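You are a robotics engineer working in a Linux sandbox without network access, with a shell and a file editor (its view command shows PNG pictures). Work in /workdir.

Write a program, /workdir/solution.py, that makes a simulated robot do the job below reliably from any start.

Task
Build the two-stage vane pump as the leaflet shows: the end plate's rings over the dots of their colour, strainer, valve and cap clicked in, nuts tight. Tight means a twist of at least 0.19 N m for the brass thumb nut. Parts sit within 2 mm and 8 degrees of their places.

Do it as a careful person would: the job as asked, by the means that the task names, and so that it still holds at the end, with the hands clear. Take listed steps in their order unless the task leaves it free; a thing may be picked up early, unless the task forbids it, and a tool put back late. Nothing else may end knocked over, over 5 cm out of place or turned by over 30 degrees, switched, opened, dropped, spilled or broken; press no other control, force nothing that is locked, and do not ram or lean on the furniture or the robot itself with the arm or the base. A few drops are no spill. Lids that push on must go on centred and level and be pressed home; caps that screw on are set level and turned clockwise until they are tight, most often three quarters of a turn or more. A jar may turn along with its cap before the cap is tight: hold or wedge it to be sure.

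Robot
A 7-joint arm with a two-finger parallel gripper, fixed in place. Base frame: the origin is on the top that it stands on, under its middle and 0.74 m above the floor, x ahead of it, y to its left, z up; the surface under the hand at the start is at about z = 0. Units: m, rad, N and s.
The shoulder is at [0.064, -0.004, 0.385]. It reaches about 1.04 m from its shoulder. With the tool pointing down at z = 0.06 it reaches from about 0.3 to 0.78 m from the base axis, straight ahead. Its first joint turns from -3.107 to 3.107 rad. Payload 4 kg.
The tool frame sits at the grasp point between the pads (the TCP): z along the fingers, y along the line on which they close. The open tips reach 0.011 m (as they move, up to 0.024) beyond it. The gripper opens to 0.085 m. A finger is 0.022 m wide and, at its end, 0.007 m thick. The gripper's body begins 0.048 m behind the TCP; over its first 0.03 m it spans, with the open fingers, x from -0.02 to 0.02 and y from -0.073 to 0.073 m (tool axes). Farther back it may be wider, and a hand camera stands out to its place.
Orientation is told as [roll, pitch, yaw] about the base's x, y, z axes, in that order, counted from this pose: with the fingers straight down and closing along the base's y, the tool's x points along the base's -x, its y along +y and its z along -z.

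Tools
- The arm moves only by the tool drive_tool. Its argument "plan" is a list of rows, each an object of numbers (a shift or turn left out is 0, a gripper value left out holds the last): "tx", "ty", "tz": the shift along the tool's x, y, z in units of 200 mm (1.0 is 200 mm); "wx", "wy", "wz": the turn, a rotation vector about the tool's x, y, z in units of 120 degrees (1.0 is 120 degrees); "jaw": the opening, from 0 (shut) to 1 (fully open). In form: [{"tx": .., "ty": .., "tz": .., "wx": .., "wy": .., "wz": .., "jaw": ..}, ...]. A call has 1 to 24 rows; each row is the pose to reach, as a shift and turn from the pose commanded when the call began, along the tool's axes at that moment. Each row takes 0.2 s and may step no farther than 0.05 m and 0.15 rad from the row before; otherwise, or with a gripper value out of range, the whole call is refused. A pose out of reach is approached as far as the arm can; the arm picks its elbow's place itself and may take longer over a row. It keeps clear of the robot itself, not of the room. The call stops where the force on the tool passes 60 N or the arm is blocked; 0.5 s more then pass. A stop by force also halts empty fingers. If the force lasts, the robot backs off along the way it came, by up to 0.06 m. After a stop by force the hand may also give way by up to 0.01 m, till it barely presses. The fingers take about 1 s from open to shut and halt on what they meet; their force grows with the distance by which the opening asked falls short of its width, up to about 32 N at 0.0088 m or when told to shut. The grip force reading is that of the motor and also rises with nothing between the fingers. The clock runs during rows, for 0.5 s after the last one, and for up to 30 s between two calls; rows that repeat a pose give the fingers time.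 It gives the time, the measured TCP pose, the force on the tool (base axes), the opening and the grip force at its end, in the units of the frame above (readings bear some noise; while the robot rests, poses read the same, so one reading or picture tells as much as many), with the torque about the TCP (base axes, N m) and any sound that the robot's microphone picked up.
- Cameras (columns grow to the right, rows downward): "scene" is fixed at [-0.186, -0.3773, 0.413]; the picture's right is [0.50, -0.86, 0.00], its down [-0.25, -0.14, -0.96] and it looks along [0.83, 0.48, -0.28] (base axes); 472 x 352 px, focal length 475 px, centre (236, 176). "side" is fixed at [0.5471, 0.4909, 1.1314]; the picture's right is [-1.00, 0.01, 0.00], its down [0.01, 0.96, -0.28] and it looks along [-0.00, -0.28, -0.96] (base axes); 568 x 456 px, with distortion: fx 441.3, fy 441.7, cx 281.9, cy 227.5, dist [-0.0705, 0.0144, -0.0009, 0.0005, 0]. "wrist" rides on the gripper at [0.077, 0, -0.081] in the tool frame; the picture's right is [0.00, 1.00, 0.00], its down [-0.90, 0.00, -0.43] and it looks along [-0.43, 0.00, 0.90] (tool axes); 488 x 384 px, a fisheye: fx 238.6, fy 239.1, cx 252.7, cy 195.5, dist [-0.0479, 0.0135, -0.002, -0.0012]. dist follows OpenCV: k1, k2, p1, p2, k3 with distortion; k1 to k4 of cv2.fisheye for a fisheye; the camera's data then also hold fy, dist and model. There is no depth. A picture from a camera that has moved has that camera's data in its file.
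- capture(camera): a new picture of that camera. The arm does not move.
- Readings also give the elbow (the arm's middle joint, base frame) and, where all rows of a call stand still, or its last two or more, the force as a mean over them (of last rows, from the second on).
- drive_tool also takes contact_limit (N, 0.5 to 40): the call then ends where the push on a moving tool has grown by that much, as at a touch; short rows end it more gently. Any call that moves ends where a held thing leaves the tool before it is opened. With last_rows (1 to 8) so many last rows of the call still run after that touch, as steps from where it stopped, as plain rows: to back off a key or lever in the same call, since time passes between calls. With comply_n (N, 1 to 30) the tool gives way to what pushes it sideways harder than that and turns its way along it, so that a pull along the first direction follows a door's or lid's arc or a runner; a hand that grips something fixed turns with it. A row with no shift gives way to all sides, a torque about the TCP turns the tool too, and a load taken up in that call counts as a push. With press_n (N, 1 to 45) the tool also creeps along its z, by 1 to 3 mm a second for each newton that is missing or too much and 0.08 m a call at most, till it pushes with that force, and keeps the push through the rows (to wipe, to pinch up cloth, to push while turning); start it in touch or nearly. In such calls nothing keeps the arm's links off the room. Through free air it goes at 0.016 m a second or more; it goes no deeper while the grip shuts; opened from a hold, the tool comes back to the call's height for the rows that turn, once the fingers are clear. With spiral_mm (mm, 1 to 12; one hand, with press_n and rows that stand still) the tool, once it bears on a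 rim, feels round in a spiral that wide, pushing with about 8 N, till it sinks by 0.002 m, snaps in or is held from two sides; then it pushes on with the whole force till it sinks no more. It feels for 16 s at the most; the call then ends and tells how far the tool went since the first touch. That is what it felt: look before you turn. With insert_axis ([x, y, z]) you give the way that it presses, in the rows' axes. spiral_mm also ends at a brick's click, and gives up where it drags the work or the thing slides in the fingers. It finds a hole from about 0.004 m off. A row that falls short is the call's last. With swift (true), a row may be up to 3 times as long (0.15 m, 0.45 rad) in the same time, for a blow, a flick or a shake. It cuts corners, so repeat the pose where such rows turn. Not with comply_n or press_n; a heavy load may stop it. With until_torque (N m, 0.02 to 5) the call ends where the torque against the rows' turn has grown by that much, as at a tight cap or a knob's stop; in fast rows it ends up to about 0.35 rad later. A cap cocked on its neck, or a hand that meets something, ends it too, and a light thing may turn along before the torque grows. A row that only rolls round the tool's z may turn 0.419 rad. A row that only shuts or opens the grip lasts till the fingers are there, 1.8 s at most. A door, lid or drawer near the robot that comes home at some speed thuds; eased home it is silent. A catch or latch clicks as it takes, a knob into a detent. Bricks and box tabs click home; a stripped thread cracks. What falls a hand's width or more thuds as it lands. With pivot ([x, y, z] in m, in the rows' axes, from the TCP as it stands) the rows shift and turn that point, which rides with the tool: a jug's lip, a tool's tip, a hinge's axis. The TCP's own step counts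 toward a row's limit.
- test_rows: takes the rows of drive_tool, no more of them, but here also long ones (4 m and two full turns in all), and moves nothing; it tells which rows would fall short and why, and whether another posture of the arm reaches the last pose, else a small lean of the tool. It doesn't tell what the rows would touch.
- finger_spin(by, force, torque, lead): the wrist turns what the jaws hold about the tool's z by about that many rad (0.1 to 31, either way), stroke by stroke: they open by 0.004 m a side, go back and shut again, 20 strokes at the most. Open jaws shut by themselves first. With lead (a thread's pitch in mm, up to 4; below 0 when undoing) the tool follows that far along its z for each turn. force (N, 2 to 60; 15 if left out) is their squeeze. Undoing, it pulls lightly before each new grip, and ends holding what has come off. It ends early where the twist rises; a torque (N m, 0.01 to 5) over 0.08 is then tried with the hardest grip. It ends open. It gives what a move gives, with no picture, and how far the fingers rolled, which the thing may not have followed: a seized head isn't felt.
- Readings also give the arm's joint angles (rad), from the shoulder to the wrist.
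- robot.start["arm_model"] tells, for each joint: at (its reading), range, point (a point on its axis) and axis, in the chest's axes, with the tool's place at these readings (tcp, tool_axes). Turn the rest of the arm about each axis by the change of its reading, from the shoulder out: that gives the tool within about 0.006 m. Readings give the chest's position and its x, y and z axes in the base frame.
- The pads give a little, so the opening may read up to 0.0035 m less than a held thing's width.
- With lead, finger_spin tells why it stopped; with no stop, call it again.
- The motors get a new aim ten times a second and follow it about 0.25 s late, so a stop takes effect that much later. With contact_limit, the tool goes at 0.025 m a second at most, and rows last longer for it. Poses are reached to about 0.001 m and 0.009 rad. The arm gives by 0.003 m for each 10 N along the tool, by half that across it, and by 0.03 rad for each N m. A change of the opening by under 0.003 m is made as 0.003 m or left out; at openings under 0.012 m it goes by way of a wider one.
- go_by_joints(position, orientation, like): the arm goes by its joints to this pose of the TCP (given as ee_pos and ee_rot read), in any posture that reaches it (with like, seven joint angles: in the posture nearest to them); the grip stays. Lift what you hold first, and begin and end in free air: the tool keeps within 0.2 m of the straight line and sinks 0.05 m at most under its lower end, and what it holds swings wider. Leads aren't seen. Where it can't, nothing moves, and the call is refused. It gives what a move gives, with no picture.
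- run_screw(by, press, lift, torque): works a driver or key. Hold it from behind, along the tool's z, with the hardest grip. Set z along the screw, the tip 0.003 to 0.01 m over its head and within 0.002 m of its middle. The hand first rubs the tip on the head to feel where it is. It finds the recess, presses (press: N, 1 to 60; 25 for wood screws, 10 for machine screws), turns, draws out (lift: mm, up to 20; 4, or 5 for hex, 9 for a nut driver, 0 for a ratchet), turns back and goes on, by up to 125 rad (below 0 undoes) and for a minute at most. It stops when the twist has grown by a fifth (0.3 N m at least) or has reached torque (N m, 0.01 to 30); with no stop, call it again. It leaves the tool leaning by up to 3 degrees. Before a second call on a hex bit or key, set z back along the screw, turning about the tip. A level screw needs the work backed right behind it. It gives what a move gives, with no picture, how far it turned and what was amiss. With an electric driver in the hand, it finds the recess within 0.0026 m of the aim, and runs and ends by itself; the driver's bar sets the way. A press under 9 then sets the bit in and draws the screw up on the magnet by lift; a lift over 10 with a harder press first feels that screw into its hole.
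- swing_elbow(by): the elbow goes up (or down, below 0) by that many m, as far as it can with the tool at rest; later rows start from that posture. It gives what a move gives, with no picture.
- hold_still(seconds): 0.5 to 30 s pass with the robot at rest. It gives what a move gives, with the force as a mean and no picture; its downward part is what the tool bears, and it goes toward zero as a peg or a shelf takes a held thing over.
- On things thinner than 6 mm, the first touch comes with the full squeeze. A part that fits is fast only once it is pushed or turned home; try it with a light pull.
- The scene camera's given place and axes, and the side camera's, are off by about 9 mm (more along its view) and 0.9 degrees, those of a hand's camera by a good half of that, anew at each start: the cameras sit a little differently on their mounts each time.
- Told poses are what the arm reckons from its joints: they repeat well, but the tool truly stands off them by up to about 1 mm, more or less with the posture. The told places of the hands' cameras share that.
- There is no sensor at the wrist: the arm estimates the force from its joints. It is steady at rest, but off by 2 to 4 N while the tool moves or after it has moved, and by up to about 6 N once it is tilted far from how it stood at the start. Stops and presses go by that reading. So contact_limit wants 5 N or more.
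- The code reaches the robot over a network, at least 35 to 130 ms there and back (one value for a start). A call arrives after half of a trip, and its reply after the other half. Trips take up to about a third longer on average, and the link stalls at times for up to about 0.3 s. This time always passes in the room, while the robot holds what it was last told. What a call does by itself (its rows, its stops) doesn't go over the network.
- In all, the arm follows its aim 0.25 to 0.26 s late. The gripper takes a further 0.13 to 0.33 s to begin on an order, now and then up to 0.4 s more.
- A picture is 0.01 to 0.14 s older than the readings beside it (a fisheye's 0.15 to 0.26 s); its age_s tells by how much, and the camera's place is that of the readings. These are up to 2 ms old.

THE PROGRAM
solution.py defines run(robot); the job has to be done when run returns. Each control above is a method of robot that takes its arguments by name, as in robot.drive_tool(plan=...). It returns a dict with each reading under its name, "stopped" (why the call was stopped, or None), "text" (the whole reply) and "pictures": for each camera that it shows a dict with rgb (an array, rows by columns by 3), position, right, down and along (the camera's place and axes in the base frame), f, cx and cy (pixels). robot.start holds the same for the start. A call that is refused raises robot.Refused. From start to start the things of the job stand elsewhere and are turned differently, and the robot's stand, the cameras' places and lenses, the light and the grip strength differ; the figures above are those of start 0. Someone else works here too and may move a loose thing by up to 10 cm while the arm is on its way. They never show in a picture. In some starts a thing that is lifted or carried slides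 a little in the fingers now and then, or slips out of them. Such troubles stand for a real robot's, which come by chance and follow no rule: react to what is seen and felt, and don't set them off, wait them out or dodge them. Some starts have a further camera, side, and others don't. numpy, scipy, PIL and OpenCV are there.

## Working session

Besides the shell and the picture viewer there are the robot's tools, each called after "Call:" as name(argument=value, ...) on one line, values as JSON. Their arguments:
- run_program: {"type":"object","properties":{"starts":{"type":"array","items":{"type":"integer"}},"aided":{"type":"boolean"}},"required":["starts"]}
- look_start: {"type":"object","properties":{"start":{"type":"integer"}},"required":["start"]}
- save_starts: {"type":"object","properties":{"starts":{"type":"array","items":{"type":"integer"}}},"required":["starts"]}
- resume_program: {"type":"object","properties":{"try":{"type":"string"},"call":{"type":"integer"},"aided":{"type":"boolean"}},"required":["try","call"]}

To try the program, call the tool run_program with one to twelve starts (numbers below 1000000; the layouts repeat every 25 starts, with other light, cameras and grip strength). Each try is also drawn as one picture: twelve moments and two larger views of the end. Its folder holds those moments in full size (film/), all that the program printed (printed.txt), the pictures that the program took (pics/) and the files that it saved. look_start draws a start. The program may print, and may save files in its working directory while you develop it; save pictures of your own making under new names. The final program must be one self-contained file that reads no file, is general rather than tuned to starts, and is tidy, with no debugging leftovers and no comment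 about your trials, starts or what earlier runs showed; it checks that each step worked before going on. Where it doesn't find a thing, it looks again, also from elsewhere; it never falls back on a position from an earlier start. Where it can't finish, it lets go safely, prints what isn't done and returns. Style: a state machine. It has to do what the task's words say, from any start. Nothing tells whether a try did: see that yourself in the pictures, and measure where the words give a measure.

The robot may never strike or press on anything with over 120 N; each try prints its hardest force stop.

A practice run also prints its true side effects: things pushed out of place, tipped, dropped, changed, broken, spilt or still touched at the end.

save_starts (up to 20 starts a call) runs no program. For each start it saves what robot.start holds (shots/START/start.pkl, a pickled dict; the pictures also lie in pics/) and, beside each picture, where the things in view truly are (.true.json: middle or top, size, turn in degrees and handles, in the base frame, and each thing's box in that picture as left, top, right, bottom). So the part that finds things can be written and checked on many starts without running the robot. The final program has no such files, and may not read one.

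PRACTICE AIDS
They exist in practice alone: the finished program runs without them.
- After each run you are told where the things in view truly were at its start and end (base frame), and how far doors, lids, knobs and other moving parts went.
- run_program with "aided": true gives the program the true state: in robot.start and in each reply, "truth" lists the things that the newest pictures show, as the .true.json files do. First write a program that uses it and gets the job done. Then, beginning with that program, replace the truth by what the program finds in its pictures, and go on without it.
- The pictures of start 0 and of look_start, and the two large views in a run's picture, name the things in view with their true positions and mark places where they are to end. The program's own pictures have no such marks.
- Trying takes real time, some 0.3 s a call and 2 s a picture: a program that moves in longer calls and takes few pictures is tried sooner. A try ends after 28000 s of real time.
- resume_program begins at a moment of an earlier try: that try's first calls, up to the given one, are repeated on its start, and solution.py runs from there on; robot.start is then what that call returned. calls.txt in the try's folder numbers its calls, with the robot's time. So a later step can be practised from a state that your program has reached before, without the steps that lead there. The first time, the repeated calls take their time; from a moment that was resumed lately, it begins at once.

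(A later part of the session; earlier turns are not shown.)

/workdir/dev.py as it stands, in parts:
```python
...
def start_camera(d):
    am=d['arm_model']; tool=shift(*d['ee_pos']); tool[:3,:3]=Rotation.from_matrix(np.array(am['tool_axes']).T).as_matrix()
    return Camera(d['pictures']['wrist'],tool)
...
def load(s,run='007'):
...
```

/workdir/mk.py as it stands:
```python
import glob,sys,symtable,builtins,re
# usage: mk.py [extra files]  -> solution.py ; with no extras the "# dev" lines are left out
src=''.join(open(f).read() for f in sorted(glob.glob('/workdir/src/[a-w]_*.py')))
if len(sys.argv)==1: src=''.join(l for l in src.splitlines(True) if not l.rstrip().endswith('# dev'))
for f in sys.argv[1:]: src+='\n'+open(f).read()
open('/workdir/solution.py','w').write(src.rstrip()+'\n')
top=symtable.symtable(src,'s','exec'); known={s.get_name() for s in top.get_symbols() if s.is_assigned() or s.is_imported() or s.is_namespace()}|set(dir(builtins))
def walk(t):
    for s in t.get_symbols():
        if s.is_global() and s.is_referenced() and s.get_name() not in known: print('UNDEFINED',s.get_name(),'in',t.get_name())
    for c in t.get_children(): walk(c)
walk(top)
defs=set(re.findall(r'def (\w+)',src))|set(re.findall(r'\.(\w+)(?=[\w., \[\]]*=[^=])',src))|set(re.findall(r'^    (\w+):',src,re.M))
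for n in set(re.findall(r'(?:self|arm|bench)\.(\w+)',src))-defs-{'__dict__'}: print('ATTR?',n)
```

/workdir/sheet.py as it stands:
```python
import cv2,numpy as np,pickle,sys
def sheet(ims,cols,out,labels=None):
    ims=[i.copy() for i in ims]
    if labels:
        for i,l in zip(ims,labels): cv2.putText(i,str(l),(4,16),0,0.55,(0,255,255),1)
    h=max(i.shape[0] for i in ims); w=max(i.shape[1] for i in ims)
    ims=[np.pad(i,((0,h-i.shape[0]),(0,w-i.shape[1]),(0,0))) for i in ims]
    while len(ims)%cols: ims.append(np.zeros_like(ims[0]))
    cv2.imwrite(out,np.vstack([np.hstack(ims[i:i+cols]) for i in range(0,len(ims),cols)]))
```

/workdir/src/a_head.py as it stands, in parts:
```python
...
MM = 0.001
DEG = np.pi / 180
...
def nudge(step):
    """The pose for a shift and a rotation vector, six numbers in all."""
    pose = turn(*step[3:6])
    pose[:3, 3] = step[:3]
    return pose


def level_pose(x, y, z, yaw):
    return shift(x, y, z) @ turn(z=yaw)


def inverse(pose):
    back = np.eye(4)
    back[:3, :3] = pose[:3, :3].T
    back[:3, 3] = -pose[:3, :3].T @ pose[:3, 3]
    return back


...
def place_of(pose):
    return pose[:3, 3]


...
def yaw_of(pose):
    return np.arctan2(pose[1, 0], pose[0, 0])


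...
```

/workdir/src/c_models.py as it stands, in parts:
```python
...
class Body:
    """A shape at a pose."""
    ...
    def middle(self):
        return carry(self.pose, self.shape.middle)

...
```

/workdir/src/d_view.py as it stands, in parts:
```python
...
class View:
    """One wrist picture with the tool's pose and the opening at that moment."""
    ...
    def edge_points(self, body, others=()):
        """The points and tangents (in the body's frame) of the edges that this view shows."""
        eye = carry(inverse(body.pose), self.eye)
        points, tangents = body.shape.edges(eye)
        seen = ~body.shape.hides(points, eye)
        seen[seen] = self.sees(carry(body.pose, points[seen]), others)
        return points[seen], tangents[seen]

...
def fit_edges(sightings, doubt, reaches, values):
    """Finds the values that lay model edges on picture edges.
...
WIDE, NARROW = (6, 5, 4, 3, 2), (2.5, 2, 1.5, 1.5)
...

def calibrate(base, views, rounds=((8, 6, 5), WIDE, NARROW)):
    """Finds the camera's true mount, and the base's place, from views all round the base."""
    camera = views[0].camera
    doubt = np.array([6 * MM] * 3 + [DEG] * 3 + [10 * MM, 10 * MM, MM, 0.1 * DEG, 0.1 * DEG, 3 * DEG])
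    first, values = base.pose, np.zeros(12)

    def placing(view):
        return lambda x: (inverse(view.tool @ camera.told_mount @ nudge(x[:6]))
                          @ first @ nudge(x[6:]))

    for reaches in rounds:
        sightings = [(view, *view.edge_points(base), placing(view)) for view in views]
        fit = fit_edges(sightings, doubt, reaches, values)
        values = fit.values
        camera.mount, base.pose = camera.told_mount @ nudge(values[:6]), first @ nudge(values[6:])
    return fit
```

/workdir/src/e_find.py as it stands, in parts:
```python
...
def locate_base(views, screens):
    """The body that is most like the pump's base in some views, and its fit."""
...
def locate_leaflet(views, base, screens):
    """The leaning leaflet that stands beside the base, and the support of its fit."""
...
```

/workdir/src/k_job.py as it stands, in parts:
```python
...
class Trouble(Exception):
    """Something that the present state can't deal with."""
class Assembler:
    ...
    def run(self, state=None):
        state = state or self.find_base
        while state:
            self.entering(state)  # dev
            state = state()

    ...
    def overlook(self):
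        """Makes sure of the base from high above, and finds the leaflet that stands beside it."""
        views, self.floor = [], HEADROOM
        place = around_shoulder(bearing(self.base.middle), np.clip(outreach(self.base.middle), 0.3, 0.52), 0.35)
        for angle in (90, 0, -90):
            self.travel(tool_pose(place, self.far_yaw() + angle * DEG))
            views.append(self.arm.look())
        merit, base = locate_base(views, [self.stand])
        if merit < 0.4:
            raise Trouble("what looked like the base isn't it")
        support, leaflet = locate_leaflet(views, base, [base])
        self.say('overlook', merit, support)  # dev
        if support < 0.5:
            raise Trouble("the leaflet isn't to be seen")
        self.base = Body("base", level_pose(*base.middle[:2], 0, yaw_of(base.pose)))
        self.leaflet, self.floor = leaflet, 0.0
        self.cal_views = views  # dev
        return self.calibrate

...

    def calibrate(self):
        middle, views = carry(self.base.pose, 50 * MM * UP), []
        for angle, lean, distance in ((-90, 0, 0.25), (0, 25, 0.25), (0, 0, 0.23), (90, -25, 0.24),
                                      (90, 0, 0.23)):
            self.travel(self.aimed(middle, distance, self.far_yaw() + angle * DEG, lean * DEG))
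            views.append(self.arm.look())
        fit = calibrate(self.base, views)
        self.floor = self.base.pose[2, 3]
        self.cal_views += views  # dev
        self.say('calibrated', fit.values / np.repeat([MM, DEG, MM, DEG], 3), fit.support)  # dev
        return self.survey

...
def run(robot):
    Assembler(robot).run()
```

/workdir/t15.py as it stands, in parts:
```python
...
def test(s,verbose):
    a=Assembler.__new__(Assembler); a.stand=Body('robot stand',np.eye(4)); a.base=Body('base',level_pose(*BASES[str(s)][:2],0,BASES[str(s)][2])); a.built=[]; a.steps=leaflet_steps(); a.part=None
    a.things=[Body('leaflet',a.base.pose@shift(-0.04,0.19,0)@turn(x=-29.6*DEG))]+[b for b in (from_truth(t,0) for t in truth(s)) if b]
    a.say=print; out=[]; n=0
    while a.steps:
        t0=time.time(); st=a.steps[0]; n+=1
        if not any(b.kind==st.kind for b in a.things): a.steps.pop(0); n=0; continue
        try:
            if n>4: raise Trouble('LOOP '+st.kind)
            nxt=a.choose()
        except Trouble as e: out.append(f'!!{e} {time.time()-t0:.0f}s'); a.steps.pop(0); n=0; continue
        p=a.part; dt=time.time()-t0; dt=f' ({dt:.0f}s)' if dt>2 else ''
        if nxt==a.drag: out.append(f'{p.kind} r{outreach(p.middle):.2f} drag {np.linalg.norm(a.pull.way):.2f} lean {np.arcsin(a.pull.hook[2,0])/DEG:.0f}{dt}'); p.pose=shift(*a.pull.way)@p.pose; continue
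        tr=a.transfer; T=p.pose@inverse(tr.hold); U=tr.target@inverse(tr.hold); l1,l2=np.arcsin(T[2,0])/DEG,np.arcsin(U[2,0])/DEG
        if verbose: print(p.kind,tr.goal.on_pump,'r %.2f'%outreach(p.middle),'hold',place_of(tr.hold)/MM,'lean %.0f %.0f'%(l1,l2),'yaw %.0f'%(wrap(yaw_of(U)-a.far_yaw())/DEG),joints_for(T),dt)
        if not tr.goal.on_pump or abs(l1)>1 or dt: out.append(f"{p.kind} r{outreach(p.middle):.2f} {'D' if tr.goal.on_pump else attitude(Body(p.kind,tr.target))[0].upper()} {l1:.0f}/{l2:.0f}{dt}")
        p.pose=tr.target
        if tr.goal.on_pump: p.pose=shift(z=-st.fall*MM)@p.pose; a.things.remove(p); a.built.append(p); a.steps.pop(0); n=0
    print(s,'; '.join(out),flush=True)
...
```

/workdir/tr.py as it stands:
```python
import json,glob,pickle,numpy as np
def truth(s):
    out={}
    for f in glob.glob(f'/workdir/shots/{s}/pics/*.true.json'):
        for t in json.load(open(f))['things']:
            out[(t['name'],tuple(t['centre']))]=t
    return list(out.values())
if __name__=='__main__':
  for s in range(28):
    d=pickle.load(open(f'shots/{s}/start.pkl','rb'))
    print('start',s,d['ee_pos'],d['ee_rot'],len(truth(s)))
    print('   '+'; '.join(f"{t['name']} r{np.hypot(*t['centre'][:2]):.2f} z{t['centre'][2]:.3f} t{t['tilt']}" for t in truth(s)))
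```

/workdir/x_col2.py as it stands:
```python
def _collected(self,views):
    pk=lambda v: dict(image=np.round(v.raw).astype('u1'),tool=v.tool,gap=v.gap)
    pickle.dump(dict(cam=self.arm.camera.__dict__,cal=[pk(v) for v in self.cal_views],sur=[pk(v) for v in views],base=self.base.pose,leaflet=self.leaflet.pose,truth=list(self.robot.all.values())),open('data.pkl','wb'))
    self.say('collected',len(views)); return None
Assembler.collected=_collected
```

Call:
run_program(starts=[1,2,4,5,6,7,8,9,10,11,12,13], aided=true)

```text
start 1: the program ran to its end; ended at 33 s after 12 calls; force stops 0; side effects: none; picture: runs/018_start1/film.png
truly, at the start (base frame, m): tall stator middle [0.64, 0.544, 0.015], turned 0.0 degrees; tall rotor middle [0.631, 0.126, 0.015], turned 123.0 degrees; tall vane middle [0.691, 0.379, 0.023], turned -152.0 degrees; middle plate middle [0.37, 0.07, 0.016], turned -141.0 degrees; short stator middle [0.851, 0.354, 0.009], turned 108.0 degrees; short rotor middle [0.511, 0.35, 0.009], turned -31.0 degrees; end plate middle [0.427, 0.001, 0.017], turned -141.0 degrees; steel spacer middle [0.427, 0.288, 0.008], turned -58.0 degrees; steel spacer middle [0.569, 0.145, 0.008], turned 97.0 degrees; inlet strainer middle [0.48, -0.118, 0.009], turned -126.0 degrees; exhaust valve middle [0.21, 0.004, 0.009], turned -160.0 degrees; shaft cap middle [0.541, 0.199, 0.017], turned -78.0 degrees; brass thumb nut middle [0.298, -0.094, 0.007], turned -60.0 degrees; brass thumb nut middle [0.266, -0.034, 0.007], turned -113.0 degrees; plate rest middle [0.398, 0.036, 0.006], turned -141.0 degrees; pump leaflet middle [0.733, 0.003, 0.133], turned -133.0 degrees
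truly, at the end (base frame, m): tall stator middle [0.64, 0.544, 0.015], turned 0.0 degrees; tall rotor middle [0.631, 0.126, 0.015], turned 123.0 degrees; tall vane middle [0.691, 0.379, 0.023], turned -152.0 degrees; tall vane middle [0.665, 0.365, 0.023], turned -152.0 degrees; middle plate middle [0.37, 0.07, 0.016], turned -141.0 degrees; short stator middle [0.851, 0.354, 0.009], turned 108.0 degrees; short rotor middle [0.511, 0.35, 0.009], turned -31.0 degrees; end plate middle [0.427, 0.001, 0.017], turned -141.0 degrees; steel spacer middle [0.427, 0.288, 0.008], turned -58.0 degrees; steel spacer middle [0.569, 0.145, 0.008], turned 97.0 degrees; inlet strainer middle [0.48, -0.118, 0.009], turned -126.0 degrees; exhaust valve middle [0.21, 0.004, 0.009], turned -160.0 degrees; shaft cap middle [0.541, 0.199, 0.017], turned -78.0 degrees; brass thumb nut middle [0.298, -0.094, 0.007], turned -60.0 degrees; brass thumb nut middle [0.266, -0.034, 0.007], turned -113.0 degrees; valve holder middle [0.311, 0.127, 0.006], turned -135.0 degrees
EXC <run_path>.Trouble: what looked like the base isn't it

start 2: the program ran to its end; ended at 21 s after 11 calls; force stops 0; side effects: none; picture: runs/018_start2/film.png
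truly, at the start (base frame, m): tall stator middle [0.482, 0.46, 0.015], turned -129.0 degrees; tall rotor middle [0.383, 0.15, 0.015], turned 18.0 degrees; tall vane middle [0.561, 0.334, 0.023], turned -127.0 degrees; middle plate middle [0.359, -0.017, 0.016], turned -145.0 degrees; short stator middle [0.677, 0.4, 0.009], turned -132.0 degrees; short rotor middle [0.683, 0.089, 0.009], turned -27.0 degrees; short vane middle [0.52, 0.049, 0.009], turned 117.0 degrees; end plate middle [0.411, -0.091, 0.017], turned -145.0 degrees; steel spacer middle [0.267, 0.196, 0.008], turned -75.0 degrees; steel spacer middle [0.54, 0.076, 0.008], turned 7.0 degrees; inlet strainer middle [0.47, 0.328, 0.009], turned -62.0 degrees; exhaust valve middle [0.484, -0.032, 0.009], turned -33.0 degrees; shaft cap middle [0.421, 0.053, 0.014], turned 135.0 degrees; brass thumb nut middle [0.358, -0.222, 0.007], turned -150.0 degrees; brass thumb nut middle [0.249, -0.119, 0.007], turned -2.0 degrees; vane holder middle [0.534, 0.298, 0.007], turned -127.0 degrees
truly, at the end (base frame, m): tall stator middle [0.482, 0.46, 0.015], turned -129.0 degrees; tall rotor middle [0.383, 0.15, 0.015], turned 18.0 degrees; middle plate middle [0.359, -0.017, 0.016], turned -145.0 degrees; short stator middle [0.677, 0.4, 0.009], turned -132.0 degrees; short rotor middle [0.683, 0.089, 0.009], turned -27.0 degrees; short vane middle [0.52, 0.049, 0.009], turned 117.0 degrees; end plate middle [0.411, -0.091, 0.017], turned -145.0 degrees; steel spacer middle [0.267, 0.196, 0.008], turned -75.0 degrees; steel spacer middle [0.54, 0.076, 0.008], turned 7.0 degrees; inlet strainer middle [0.47, 0.328, 0.009], turned -62.0 degrees; exhaust valve middle [0.484, -0.032, 0.009], turned -33.0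 degrees; shaft cap middle [0.421, 0.053, 0.014], turned 135.0 degrees; brass thumb nut middle [0.358, -0.222, 0.007], turned -150.0 degrees; brass thumb nut middle [0.249, -0.119, 0.007], turned -2.0 degrees; vane holder middle [0.534, 0.298, 0.007], turned -127.0 degrees; valve holder middle [0.311, 0.057, 0.006], turned -135.0 degrees
EXC <run_path>.Trouble: what looked like the base isn't it

start 4: the program ran to its end; ended at 22 s after 11 calls; force stops 0; side effects: none; picture: runs/018_start4/film.png
truly, at the start (base frame, m): tall stator middle [0.632, 0.171, 0.015], turned -40.0 degrees; tall rotor middle [0.545, 0.399, 0.015], turned 42.0 degrees; middle plate middle [0.357, -0.031, 0.016], turned -157.0 degrees; short stator middle [0.722, 0.499, 0.009], turned -72.0 degrees; short rotor middle [0.749, 0.171, 0.009], turned -80.0 degrees; end plate middle [0.392, -0.114, 0.017], turned -157.0 degrees; steel spacer middle [0.444, 0.199, 0.008], turned -83.0 degrees; steel spacer middle [0.509, 0.005, 0.008], turned 72.0 degrees; inlet strainer middle [0.391, 0.161, 0.009], turned -11.0 degrees; exhaust valve middle [0.565, 0.07, 0.009], turned 84.0 degrees; shaft cap middle [0.427, 0.076, 0.017], turned 26.0 degrees; brass thumb nut middle [0.46, 0.013, 0.007], turned 56.0 degrees; brass thumb nut middle [0.293, -0.167, 0.007], turned 78.0 degrees; valve holder middle [0.311, 0.057, 0.006], turned -135.0 degrees
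truly, at the end (base frame, m): tall stator middle [0.632, 0.171, 0.015], turned -40.0 degrees; tall rotor middle [0.545, 0.399, 0.015], turned 42.0 degrees; tall vane middle [0.634, 0.368, 0.023], turned -131.0 degrees; tall vane middle [0.614, 0.345, 0.023], turned -131.0 degrees; middle plate middle [0.357, -0.031, 0.016], turned -157.0 degrees; short stator middle [0.722, 0.499, 0.009], turned -72.0 degrees; short rotor middle [0.749, 0.171, 0.009], turned -80.0 degrees; end plate middle [0.392, -0.114, 0.017], turned -157.0 degrees; steel spacer middle [0.444, 0.199, 0.008], turned -83.0 degrees; steel spacer middle [0.509, 0.005, 0.008], turned 72.0 degrees; inlet strainer middle [0.391, 0.161, 0.009], turned -11.0 degrees; exhaust valve middle [0.565, 0.07, 0.009], turned 84.0 degrees; shaft cap middle [0.427, 0.076, 0.017], turned 26.0 degrees; brass thumb nut middle [0.46, 0.013, 0.007], turned 56.0 degrees; brass thumb nut middle [0.293, -0.167, 0.007], turned 78.0 degrees; valve holder middle [0.311, 0.057, 0.006], turned -135.0 degrees
EXC <run_path>.Trouble: what looked like the base isn't it

start 5: the program ran to its end; ended at 86 s after 56 calls; force stops 0; side effects: none; picture: runs/018_start5/film.png
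truly, at the start (base frame, m): tall stator middle [0.635, 0.199, 0.015], turned -29.0 degrees; tall rotor middle [0.275, 0.233, 0.015], turned 172.0 degrees; middle plate middle [0.324, -0.067, 0.016], turned -132.0 degrees; short stator middle [0.475, 0.43, 0.009], turned 73.0 degrees; short rotor middle [0.547, 0.064, 0.009], turned 15.0 degrees; end plate middle [0.391, -0.127, 0.017], turned -132.0 degrees; steel spacer middle [0.525, -0.106, 0.008], turned 69.0 degrees; steel spacer middle [0.216, -0.112, 0.008], turned 148.0 degrees; inlet strainer middle [0.337, -0.323, 0.009], turned 17.0 degrees; exhaust valve middle [0.338, 0.137, 0.009], turned -110.0 degrees; shaft cap middle [0.46, 0.186, 0.01], turned -80.0 degrees; brass thumb nut middle [0.493, 0.032, 0.007], turned 130.0 degrees; brass thumb nut middle [0.168, -0.156, 0.007], turned 17.0 degrees; vane holder middle [0.412, 0.277, 0.007], turned -129.0 degrees
truly, at the end (base frame, m): tall stator middle [0.635, 0.199, 0.015], turned -29.0 degrees; tall rotor middle [0.275, 0.233, 0.015], turned 172.0 degrees; tall vane middle [0.44, 0.312, 0.023], turned -129.0 degrees; middle plate middle [0.324, -0.067, 0.016], turned -132.0 degrees; short stator middle [0.475, 0.43, 0.009], turned 73.0 degrees; short rotor middle [0.547, 0.064, 0.009], turned 15.0 degrees; short vane middle [0.599, 0.139, 0.009], turned -166.0 degrees; end plate middle [0.391, -0.127, 0.017], turned -132.0 degrees; steel spacer middle [0.525, -0.106, 0.008], turned 69.0 degrees; steel spacer middle [0.216, -0.112, 0.008], turned 148.0 degrees; inlet strainer middle [0.337, -0.323, 0.009], turned 17.0 degrees; exhaust valve middle [0.338, 0.137, 0.009], turned -110.0 degrees; shaft cap middle [0.46, 0.186, 0.01], turned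 -80.0 degrees; brass thumb nut middle [0.493, 0.032, 0.007], turned 130.0 degrees; brass thumb nut middle [0.168, -0.156, 0.007], turned 17.0 degrees; yellow vial middle [0.178, -0.274, 0.037], turned -135.0 degrees

start 6: the program ran to its end; ended at 105 s after 56 calls; force stops 0; side effects: none; picture: runs/018_start6/film.png
truly, at the start (base frame, m): tall stator middle [0.739, 0.202, 0.015], turned -40.0 degrees; tall rotor middle [0.499, 0.467, 0.015], turned -66.0 degrees; tall vane middle [0.485, 0.349, 0.023], turned -107.0 degrees; tall vane middle [0.476, 0.321, 0.023], turned -107.0 degrees; middle plate middle [0.359, -0.056, 0.016], turned -115.0 degrees; short stator middle [0.725, 0.348, 0.009], turned 143.0 degrees; short rotor middle [0.621, 0.301, 0.009], turned -11.0 degrees; short vane middle [0.561, 0.405, 0.009], turned -173.0 degrees; short vane middle [0.689, 0.302, 0.009], turned 45.0 degrees; end plate middle [0.44, -0.094, 0.017], turned -115.0 degrees; steel spacer middle [0.571, 0.077, 0.008], turned 149.0 degrees; steel spacer middle [0.319, 0.191, 0.008], turned -3.0 degrees; inlet strainer middle [0.688, 0.091, 0.009], turned -77.0 degrees; exhaust valve middle [0.603, 0.205, 0.009], turned -39.0 degrees; shaft cap middle [0.52, 0.208, 0.017], turned -144.0 degrees; brass thumb nut middle [0.37, 0.21, 0.007], turned -123.0 degrees
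truly, at the end (base frame, m): tall stator middle [0.739, 0.202, 0.015], turned -40.0 degrees; tall rotor middle [0.499, 0.467, 0.015], turned -66.0 degrees; tall vane middle [0.485, 0.349, 0.023], turned -107.0 degrees; tall vane middle [0.476, 0.321, 0.023], turned -107.0 degrees; middle plate middle [0.359, -0.056, 0.016], turned -115.0 degrees; short stator middle [0.725, 0.348, 0.009], turned 143.0 degrees; short rotor middle [0.621, 0.301, 0.009], turned -11.0 degrees; short vane middle [0.561, 0.405, 0.009], turned -173.0 degrees; short vane middle [0.689, 0.302, 0.009], turned 45.0 degrees; end plate middle [0.44, -0.094, 0.017], turned -115.0 degrees; steel spacer middle [0.571, 0.077, 0.008], turned 149.0 degrees; steel spacer middle [0.319, 0.191, 0.008], turned -3.0 degrees; inlet strainer middle [0.688, 0.091, 0.009], turned -77.0 degrees; exhaust valve middle [0.603, 0.205, 0.009], turned -39.0 degrees; shaft cap middle [0.52, 0.208, 0.017], turned -144.0 degrees; brass thumb nut middle [0.37, 0.21, 0.007], turned -123.0 degrees

start 7: the program ran to its end; ended at 22 s after 11 calls; force stops 0; side effects: none; picture: runs/018_start7/film.png
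truly, at the start (base frame, m): tall stator middle [0.742, 0.211, 0.015], turned -87.0 degrees; tall rotor middle [0.618, 0.108, 0.015], turned -3.0 degrees; tall vane middle [0.649, 0.346, 0.023], turned -113.0 degrees; tall vane middle [0.637, 0.319, 0.023], turned -113.0 degrees; middle plate middle [0.381, 0.02, 0.016], turned -129.0 degrees; short stator middle [0.835, 0.313, 0.009], turned -168.0 degrees; short rotor middle [0.671, 0.473, 0.009], turned -171.0 degrees; short vane middle [0.488, 0.051, 0.009], turned -75.0 degrees; short vane middle [0.548, 0.068, 0.009], turned 10.0 degrees; end plate middle [0.451, -0.037, 0.017], turned -129.0 degrees; steel spacer middle [0.467, -0.145, 0.008], turned 99.0 degrees; steel spacer middle [0.321, -0.151, 0.008], turned 69.0 degrees; inlet strainer middle [0.431, 0.223, 0.009], turned 118.0 degrees; exhaust valve middle [0.263, -0.011, 0.009], turned -21.0 degrees; shaft cap middle [0.375, -0.103, 0.009], turned -123.0 degrees; brass thumb nut middle [0.295, -0.062, 0.007], turned 68.0 degrees
truly, at the end (base frame, m): tall stator middle [0.742, 0.211, 0.015], turned -87.0 degrees; tall rotor middle [0.618, 0.108, 0.015], turned -3.0 degrees; tall vane middle [0.649, 0.346, 0.023], turned -113.0 degrees; tall vane middle [0.637, 0.319, 0.023], turned -113.0 degrees; middle plate middle [0.381, 0.02, 0.016], turned -129.0 degrees; short stator middle [0.835, 0.313, 0.009], turned -168.0 degrees; short rotor middle [0.671, 0.473, 0.009], turned -171.0 degrees; short vane middle [0.488, 0.051, 0.009], turned -75.0 degrees; short vane middle [0.548, 0.068, 0.009], turned 10.0 degrees; end plate middle [0.451, -0.037, 0.017], turned -129.0 degrees; steel spacer middle [0.467, -0.145, 0.008], turned 99.0 degrees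; steel spacer middle [0.321, -0.151, 0.008], turned 69.0 degrees; inlet strainer middle [0.431, 0.223, 0.009], turned 118.0 degrees; exhaust valve middle [0.263, -0.011, 0.009], turned -21.0 degrees; shaft cap middle [0.375, -0.103, 0.009], turned -123.0 degrees; brass thumb nut middle [0.295, -0.062, 0.007], turned 68.0 degrees
EXC <run_path>.Trouble: what looked like the base isn't it

start 8: the program ran to its end; ended at 22 s after 11 calls; force stops 0; side effects: none; picture: runs/018_start8/film.png
truly, at the start (base frame, m): tall stator middle [0.718, 0.224, 0.015], turned -178.0 degrees; tall rotor middle [0.452, 0.213, 0.015], turned 51.0 degrees; tall vane middle [0.542, 0.455, 0.023], turned -137.0 degrees; tall vane middle [0.52, 0.434, 0.023], turned -137.0 degrees; middle plate middle [0.455, 0.029, 0.016], turned -141.0 degrees; short stator middle [0.793, 0.349, 0.009], turned 70.0 degrees; short rotor middle [0.906, 0.269, 0.009], turned -115.0 degrees; end plate middle [0.512, -0.042, 0.017], turned -141.0 degrees; steel spacer middle [0.355, -0.018, 0.008], turned -22.0 degrees; steel spacer middle [0.274, -0.042, 0.008], turned 167.0 degrees; inlet strainer middle [0.532, -0.158, 0.009], turned 47.0 degrees; exhaust valve middle [0.506, 0.293, 0.009], turned -121.0 degrees; shaft cap middle [0.602, 0.07, 0.009], turned 33.0 degrees; brass thumb nut middle [0.345, 0.168, 0.007], turned -97.0 degrees; brass thumb nut middle [0.382, -0.168, 0.007], turned -113.0 degrees; plate rest middle [0.483, -0.006, 0.006], turned -141.0 degrees
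truly, at the end (base frame, m): tall stator middle [0.718, 0.224, 0.015], turned -178.0 degrees; tall rotor middle [0.452, 0.213, 0.015], turned 51.0 degrees; tall vane middle [0.52, 0.434, 0.023], turned -137.0 degrees; middle plate middle [0.455, 0.029, 0.016], turned -141.0 degrees; short stator middle [0.793, 0.349, 0.009], turned 70.0 degrees; short rotor middle [0.906, 0.269, 0.009], turned -115.0 degrees; end plate middle [0.512, -0.042, 0.017], turned -141.0 degrees; steel spacer middle [0.355, -0.018, 0.008], turned -22.0 degrees; steel spacer middle [0.274, -0.042, 0.008], turned 167.0 degrees; inlet strainer middle [0.532, -0.158, 0.009], turned 47.0 degrees; exhaust valve middle [0.506, 0.293, 0.009], turned -121.0 degrees; shaft cap middle [0.602, 0.07, 0.009], turned 33.0 degrees; brass thumb nut middle [0.345, 0.168, 0.007], turned -97.0 degrees; brass thumb nut middle [0.382, -0.168, 0.007], turned -113.0 degrees; valve holder middle [0.382, 0.127, 0.006], turned -135.0 degrees; plate rest middle [0.483, -0.006, 0.006], turned -141.0 degrees
EXC <run_path>.Trouble: the leaflet isn't to be seen

start 9: the program ran to its end; ended at 91 s after 57 calls; force stops 0; side effects: none; picture: runs/018_start9/film.png
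truly, at the start (base frame, m): tall stator middle [0.716, 0.233, 0.015], turned 176.0 degrees; tall rotor middle [0.48, 0.289, 0.015], turned 11.0 degrees; tall vane middle [0.687, 0.42, 0.023], turned -152.0 degrees; tall vane middle [0.661, 0.406, 0.023], turned -152.0 degrees; middle plate middle [0.412, 0.024, 0.016], turned -131.0 degrees; short stator middle [0.841, 0.437, 0.009], turned -49.0 degrees; short rotor middle [0.82, 0.349, 0.009], turned 120.0 degrees; short vane middle [0.454, 0.118, 0.009], turned -93.0 degrees; short vane middle [0.627, 0.526, 0.009], turned -162.0 degrees; end plate middle [0.479, -0.035, 0.017], turned -131.0 degrees; steel spacer middle [0.593, 0.152, 0.008], turned -166.0 degrees; steel spacer middle [0.341, 0.045, 0.008], turned 148.0 degrees; inlet strainer middle [0.419, -0.118, 0.009], turned 34.0 degrees; exhaust valve middle [0.309, 0.199, 0.009], turned -115.0 degrees; shaft cap middle [0.587, -0.09, 0.009], turned 45.0 degrees; brass thumb nut middle [0.506, -0.2, 0.007], turned -88.0 degrees
truly, at the end (base frame, m): tall stator middle [0.716, 0.233, 0.015], turned 176.0 degrees; tall rotor middle [0.48, 0.289, 0.015], turned 11.0 degrees; tall vane middle [0.687, 0.42, 0.023], turned -152.0 degrees; tall vane middle [0.661, 0.406, 0.023], turned -152.0 degrees; middle plate middle [0.412, 0.024, 0.016], turned -131.0 degrees; short stator middle [0.841, 0.437, 0.009], turned -49.0 degrees; short rotor middle [0.82, 0.349, 0.009], turned 120.0 degrees; short vane middle [0.454, 0.118, 0.009], turned -93.0 degrees; end plate middle [0.479, -0.035, 0.017], turned -131.0 degrees; steel spacer middle [0.593, 0.152, 0.008], turned -166.0 degrees; steel spacer middle [0.341, 0.045, 0.008], turned 148.0 degrees;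 inlet strainer middle [0.419, -0.118, 0.009], turned 34.0 degrees; exhaust valve middle [0.309, 0.199, 0.009], turned -115.0 degrees; shaft cap middle [0.587, -0.09, 0.009], turned 45.0 degrees; brass thumb nut middle [0.506, -0.2, 0.007], turned -88.0 degrees; brass thumb nut middle [0.294, -0.025, 0.007], turned 164.0 degrees

start 10: the program ran to its end; ended at 92 s after 57 calls; force stops 0; side effects: none; picture: runs/018_start10/film.png
truly, at the start (base frame, m): tall stator middle [0.483, 0.318, 0.015], turned 175.0 degrees; tall rotor middle [0.716, 0.294, 0.015], turned 129.0 degrees; tall vane middle [0.693, 0.369, 0.023], turned -151.0 degrees; tall vane middle [0.667, 0.354, 0.023], turned -151.0 degrees; middle plate middle [0.454, 0.014, 0.016], turned -131.0 degrees; short stator middle [0.83, 0.308, 0.009], turned -142.0 degrees; short rotor middle [0.853, 0.446, 0.009], turned 10.0 degrees; short vane middle [0.784, 0.434, 0.009], turned 90.0 degrees; short vane middle [0.62, 0.149, 0.009], turned -51.0 degrees; end plate middle [0.522, -0.045, 0.017], turned -131.0 degrees; steel spacer middle [0.356, 0.253, 0.008], turned 107.0 degrees; steel spacer middle [0.29, 0.097, 0.008], turned -132.0 degrees; inlet strainer middle [0.327, 0.15, 0.009], turned -111.0 degrees; exhaust valve middle [0.595, 0.086, 0.009], turned -115.0 degrees; shaft cap middle [0.418, 0.235, 0.009], turned -166.0 degrees; brass thumb nut middle [0.675, 0.083, 0.007], turned -118.0 degrees
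truly, at the end (base frame, m): tall stator middle [0.483, 0.318, 0.015], turned 175.0 degrees; tall rotor middle [0.716, 0.294, 0.015], turned 129.0 degrees; tall vane middle [0.693, 0.369, 0.023], turned -151.0 degrees; tall vane middle [0.667, 0.354, 0.023], turned -151.0 degrees; middle plate middle [0.454, 0.014, 0.016], turned -131.0 degrees; short stator middle [0.83, 0.308, 0.009], turned -142.0 degrees; short rotor middle [0.853, 0.446, 0.009], turned 10.0 degrees; short vane middle [0.784, 0.434, 0.009], turned 90.0 degrees; short vane middle [0.62, 0.149, 0.009], turned -51.0 degrees; end plate middle [0.522, -0.045, 0.017], turned -131.0 degrees; steel spacer middle [0.356, 0.253, 0.008], turned 107.0 degrees; steel spacer middle [0.29, 0.097, 0.008], turned -132.0 degrees; inlet strainer middle [0.327, 0.15, 0.009], turned -111.0 degrees; exhaust valve middle [0.595, 0.086, 0.009], turned -115.0 degrees; shaft cap middle [0.418, 0.235, 0.009], turned -166.0 degrees; brass thumb nut middle [0.675, 0.083, 0.007], turned -118.0 degrees

start 11: the program ran to its end; ended at 20 s after 11 calls; force stops 0; side effects: none; picture: runs/018_start11/film.png
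truly, at the start (base frame, m): tall stator middle [0.736, 0.28, 0.015], turned -93.0 degrees; tall rotor middle [0.645, 0.127, 0.015], turned -173.0 degrees; tall vane middle [0.679, 0.406, 0.023], turned -152.0 degrees; tall vane middle [0.652, 0.392, 0.023], turned -152.0 degrees; middle plate middle [0.448, 0.065, 0.016], turned -156.0 degrees; short stator middle [0.749, 0.497, 0.009], turned 56.0 degrees; short rotor middle [0.807, 0.412, 0.009], turned -73.0 degrees; short vane middle [0.544, 0.116, 0.009], turned -50.0 degrees; end plate middle [0.485, -0.017, 0.017], turned -156.0 degrees; steel spacer middle [0.418, 0.309, 0.008], turned -121.0 degrees; steel spacer middle [0.32, -0.018, 0.008], turned 71.0 degrees; inlet strainer middle [0.691, 0.196, 0.009], turned -152.0 degrees; exhaust valve middle [0.488, 0.286, 0.009], turned -134.0 degrees; shaft cap middle [0.231, 0.09, 0.009], turned -63.0 degrees; brass thumb nut middle [0.458, 0.201, 0.007], turned -21.0 degrees; brass thumb nut middle [0.384, -0.107, 0.007], turned -27.0 degrees
truly, at the end (base frame, m): tall stator middle [0.736, 0.28, 0.015], turned -93.0 degrees; tall rotor middle [0.645, 0.127, 0.015], turned -173.0 degrees; tall vane middle [0.679, 0.406, 0.023], turned -152.0 degrees; tall vane middle [0.652, 0.392, 0.023], turned -152.0 degrees; middle plate middle [0.448, 0.065, 0.016], turned -156.0 degrees; short stator middle [0.749, 0.497, 0.009], turned 56.0 degrees; short rotor middle [0.807, 0.412, 0.009], turned -73.0 degrees; short vane middle [0.544, 0.116, 0.009], turned -50.0 degrees; end plate middle [0.485, -0.017, 0.017], turned -156.0 degrees; steel spacer middle [0.418, 0.309, 0.008], turned -121.0 degrees; steel spacer middle [0.32, -0.018, 0.008], turned 71.0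 degrees; inlet strainer middle [0.691, 0.196, 0.009], turned -152.0 degrees; exhaust valve middle [0.488, 0.286, 0.009], turned -134.0 degrees; shaft cap middle [0.231, 0.09, 0.009], turned -63.0 degrees; brass thumb nut middle [0.458, 0.201, 0.007], turned -21.0 degrees; brass thumb nut middle [0.384, -0.107, 0.007], turned -27.0 degrees
EXC <run_path>.Trouble: what looked like the base isn't it

start 12: the program ran to its end; ended at 21 s after 11 calls; force stops 0; side effects: none; picture: runs/018_start12/film.png
truly, at the start (base frame, m): tall stator middle [0.688, 0.171, 0.015], turned -107.0 degrees; tall rotor middle [0.72, 0.469, 0.015], turned 172.0 degrees; middle plate middle [0.442, 0.041, 0.016], turned -130.0 degrees; short stator middle [0.847, 0.277, 0.009], turned 77.0 degrees; short rotor middle [0.64, 0.421, 0.009], turned -157.0 degrees; short vane middle [0.447, 0.197, 0.009], turned -164.0 degrees; short vane middle [0.555, 0.085, 0.009], turned -89.0 degrees; end plate middle [0.511, -0.017, 0.017], turned -130.0 degrees; steel spacer middle [0.387, -0.082, 0.008], turned -84.0 degrees; steel spacer middle [0.352, 0.315, 0.008], turned 179.0 degrees; inlet strainer middle [0.6, 0.371, 0.009], turned 33.0 degrees; exhaust valve middle [0.627, 0.303, 0.009], turned -15.0 degrees; shaft cap middle [0.516, 0.438, 0.009], turned 82.0 degrees; brass thumb nut middle [0.502, -0.162, 0.007], turned 179.0 degrees; brass thumb nut middle [0.287, 0.032, 0.007], turned -75.0 degrees; valve holder middle [0.382, 0.127, 0.006], turned -135.0 degrees
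truly, at the end (base frame, m): tall stator middle [0.688, 0.171, 0.015], turned -107.0 degrees; tall rotor middle [0.72, 0.469, 0.015], turned 172.0 degrees; tall vane middle [0.773, 0.356, 0.023], turned -159.0 degrees; tall vane middle [0.745, 0.345, 0.023], turned -159.0 degrees; middle plate middle [0.442, 0.041, 0.016], turned -130.0 degrees; short stator middle [0.847, 0.277, 0.009], turned 77.0 degrees; short rotor middle [0.64, 0.421, 0.009], turned -157.0 degrees; short vane middle [0.447, 0.197, 0.009], turned -164.0 degrees; short vane middle [0.555, 0.085, 0.009], turned -89.0 degrees; end plate middle [0.511, -0.017, 0.017], turned -130.0 degrees; steel spacer middle [0.387, -0.082, 0.008], turned -84.0 degrees; steel spacer middle [0.352, 0.315, 0.008], turned 179.0 degrees; inlet strainer middle [0.6, 0.371, 0.009], turned 33.0 degrees; exhaust valve middle [0.627, 0.303, 0.009], turned -15.0 degrees; shaft cap middle [0.516, 0.438, 0.009], turned 82.0 degrees; brass thumb nut middle [0.502, -0.162, 0.007], turned 179.0 degrees
EXC <run_path>.Trouble: what looked like the base isn't it

start 13: the program ran to its end; ended at 90 s after 56 calls; force stops 0; side effects: none; picture: runs/018_start13/film.png
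truly, at the start (base frame, m): tall stator middle [0.563, 0.039, 0.015], turned 119.0 degrees; tall rotor middle [0.307, 0.196, 0.015], turned 59.0 degrees; tall vane middle [0.514, 0.316, 0.023], turned -140.0 degrees; tall vane middle [0.491, 0.297, 0.023], turned -140.0 degrees; middle plate middle [0.367, -0.064, 0.016], turned -137.0 degrees; short stator middle [0.755, 0.273, 0.009], turned -45.0 degrees; short rotor middle [0.33, 0.115, 0.009], turned 161.0 degrees; short vane middle [0.607, 0.186, 0.009], turned -73.0 degrees; short vane middle [0.559, 0.255, 0.009], turned -63.0 degrees; end plate middle [0.429, -0.129, 0.017], turned -137.0 degrees; steel spacer middle [0.321, -0.174, 0.008], turned 111.0 degrees; steel spacer middle [0.26, 0.066, 0.008], turned -135.0 degrees; inlet strainer middle [0.347, 0.01, 0.009], turned -51.0 degrees; exhaust valve middle [0.149, -0.075, 0.009], turned 93.0 degrees; shaft cap middle [0.441, -0.005, 0.013], turned -133.0 degrees; brass thumb nut middle [0.487, -0.015, 0.007], turned 39.0 degrees
truly, at the end (base frame, m): tall stator middle [0.563, 0.039, 0.015], turned 119.0 degrees; tall rotor middle [0.307, 0.196, 0.015], turned 59.0 degrees; tall vane middle [0.514, 0.316, 0.023], turned -140.0 degrees; tall vane middle [0.491, 0.297, 0.023], turned -140.0 degrees; middle plate middle [0.367, -0.064, 0.016], turned -137.0 degrees; short stator middle [0.755, 0.273, 0.009], turned -45.0 degrees; short rotor middle [0.33, 0.115, 0.009], turned 161.0 degrees; short vane middle [0.607, 0.186, 0.009], turned -73.0 degrees; short vane middle [0.559, 0.255, 0.009], turned -63.0 degrees; end plate middle [0.429, -0.129, 0.017], turned -137.0 degrees; steel spacer middle [0.321, -0.174, 0.008], turned 111.0 degrees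; steel spacer middle [0.26, 0.066, 0.008], turned -135.0 degrees; inlet strainer middle [0.347, 0.01, 0.009], turned -51.0 degrees; exhaust valve middle [0.149, -0.075, 0.009], turned 93.0 degrees; shaft cap middle [0.441, -0.005, 0.013], turned -133.0 degrees; brass thumb nut middle [0.487, -0.015, 0.007], turned 39.0 degrees
```

```bash
cd /workdir && ls runs/018_start1/pics | head; cat >> dev.py <<'E'
def pics(run):
    """the wrist views that a run took"""
    s=int(run.split('start')[1]); out=[]; cam=None
    for f in sorted(glob.glob(f'/workdir/runs/{run}/pics/*_wrist.png')):
        j=json.load(open(f[:-4]+'.json')); j['rgb']=cv2.imread(f)[...,::-1]
        if cam is None: cam=start_camera(pickle.load(open(f'/workdir/shots/{s}/start.pkl','rb')))
        out.append(View(cam,j,0.0853))
    return out
E
cat > t28.py <<'E'
from dev import *
for s in map(int,sys.argv[1:]):
    V=pics(f'018_start{s}'); cam=V[0].camera; V=V[-3:] if len(V)<7 else V[-18:-15]
    m3,_=locate_base(V,[]); m,b=locate_base(V[1:2],[]); o=[]
    for a in (np.pi,0):
        B=Body('base',level_pose(*b.middle[:2],0,yaw_of(b.pose)+a)); cam.mount=cam.told_mount; f=calibrate(B,V); o.append('%.2f'%f.support)
    sup,L=locate_leaflet(V,B,[B]); e=inverse(B.pose)@L.pose
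    print(s,'%.2f %.2f'%(m3,m),o,f.values[:6]/np.repeat([MM,DEG],3),'yaw %.0f'%(yaw_of(B.pose)/DEG),'leaflet %.2f'%sup,place_of(e)/MM)
E
(timeout 500 python3 t28.py 1 2 4 5 6 7 > v/o0.txt 2>&1 &  timeout 500 python3 t28.py 8 9 10 11 12 13 > v/o3.txt 2>&1; wait); cat v/o0.txt v/o3.txt | cut -c1-220
```

```text
000_scene.json
000_scene.png
000_side.json
000_side.png
000_wrist.json
000_wrist.png
002_wrist.json
002_wrist.png
008_wrist.json
008_wrist.png
1 0.36 0.63 ['0.75', '0.80'] [-0.24 -0.92  0.01 -0.51  0.55  0.19] yaw -135 leaflet 0.80 [-26.47 218.87   0.  ]
2 0.31 0.72 ['0.78', '0.83'] [-3.75 -1.97 -2.87 -0.03 -0.34 -0.09] yaw -135 leaflet 0.81 [ 25.88 227.43   0.  ]
4 0.27 0.62 ['0.71', '0.76'] [ 1.01  5.15  5.7  -0.26  0.08 -0.04] yaw -135 leaflet 0.90 [-81.19 229.     0.  ]
5 0.40 0.64 ['0.78', '0.82'] [ 1.76 -2.01  0.73 -0.07  0.12  0.01] yaw -135 leaflet 0.82 [-22.29 240.83   0.  ]
6 0.52 0.66 ['0.78', '0.83'] [ 0.79 -1.32 -2.6  -0.48  0.11 -0.12] yaw -135 leaflet 0.77 [ 17.   237.69   0.01]
7 0.28 0.64 ['0.75', '0.80'] [ 1.61  3.61 -4.16 -1.19  0.72  0.22] yaw -135 leaflet 0.75 [-49.12 223.34   0.  ]
8 0.40 0.65 ['0.75', '0.80'] [-1.37  1.36 -0.89 -0.62  0.24  0.09] yaw -134 leaflet 0.76 [ -5.06 226.69  -0.  ]
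9 0.52 0.67 ['0.75', '0.80'] [-0.97  0.76  1.92 -0.08  0.12  0.09] yaw -135 leaflet 0.84 [-54.59 184.46   0.  ]
10 0.52 0.64 ['0.75', '0.82'] [ 1.22  2.41 -2.95  0.28 -0.04 -0.07] yaw -135 leaflet 0.87 [-55.67 232.62   0.01]
11 0.39 0.66 ['0.75', '0.80'] [-3.04  3.27 -9.24  0.17 -0.07  0.28] yaw -135 leaflet 0.81 [110.14 176.13  -0.  ]
12 0.32 0.69 ['0.75', '0.80'] [-1.13 -1.01 -5.64 -0.1  -0.21 -0.01] yaw -135 leaflet 0.74 [ 45.7  205.85   0.  ]
13 0.44 0.68 ['0.81', '0.85'] [ 2.26 -1.81 -5.25 -1.18 -0.27 -0.14] yaw -135 leaflet 0.74 [-40.16 211.29   0.  ]
```

```bash
cd /workdir && python3 - <<'E'
p='/workdir/src/k_job.py'; s=open(p).read()
a=s.index('        merit, base = locate_base(views, [self.stand])'); b=s.index('        self.cal_views = views')
s=s[:a]+'''        merit, seen = locate_base(views[1:2], [self.stand])
        if merit < 0.3:
            raise Trouble("what looked like the base isn't it")
        bases = [Body("base", level_pose(*seen.middle[:2], 0, yaw_of(seen.pose) + angle))
                 for angle in (0, np.pi)]
        base = max(bases, key=lambda base: calibrate(base, views).support)
        fit = calibrate(base, views)
        support, leaflet = locate_leaflet(views, base, [base])
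        self.say('overlook', merit, fit.support, support)  # dev
        if min(fit.support, support) < 0.5:
            raise Trouble("the base and its leaflet can't be made out")
        self.base, self.leaflet, self.floor = base, leaflet, 0.0
'''+s[b:]
open(p,'w').write(s)
p='/workdir/src/d_view.py'; s=open(p).read()
a=s.index('def calibrate(')
s=s[:a]+'''def calibrate(base, views, rounds=((8, 6, 5), WIDE, NARROW)):
    """Finds the camera's true mount, and the base's place, from views all round the base."""
    camera = views[0].camera
    doubt = np.array([6 * MM] * 3 + [DEG] * 3 + [10 * MM, 10 * MM, MM, 0.1 * DEG, 0.1 * DEG, 3 * DEG])
    first = level_pose(*place_of(base.pose)[:2], 0, yaw_of(base.pose))
    camera.mount, base.pose, values = camera.told_mount, first, np.zeros(12)

    def placing(view):
        return lambda x: (inverse(view.tool @ camera.told_mount @ nudge(x[:6]))
                          @ first @ nudge(x[6:]))

    for reaches in rounds:
        sightings = [(view, *view.edge_points(base), placing(view)) for view in views]
        fit = fit_edges(sightings, doubt, reaches, values)
        values = fit.values
        camera.mount, base.pose = camera.told_mount @ nudge(values[:6]), first @ nudge(values[6:])
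    return fit
'''
open(p,'w').write(s)
E
python3 mk.py x_tab.py x_dev.py x_col2.py
```

```text
ATTR? astype
```

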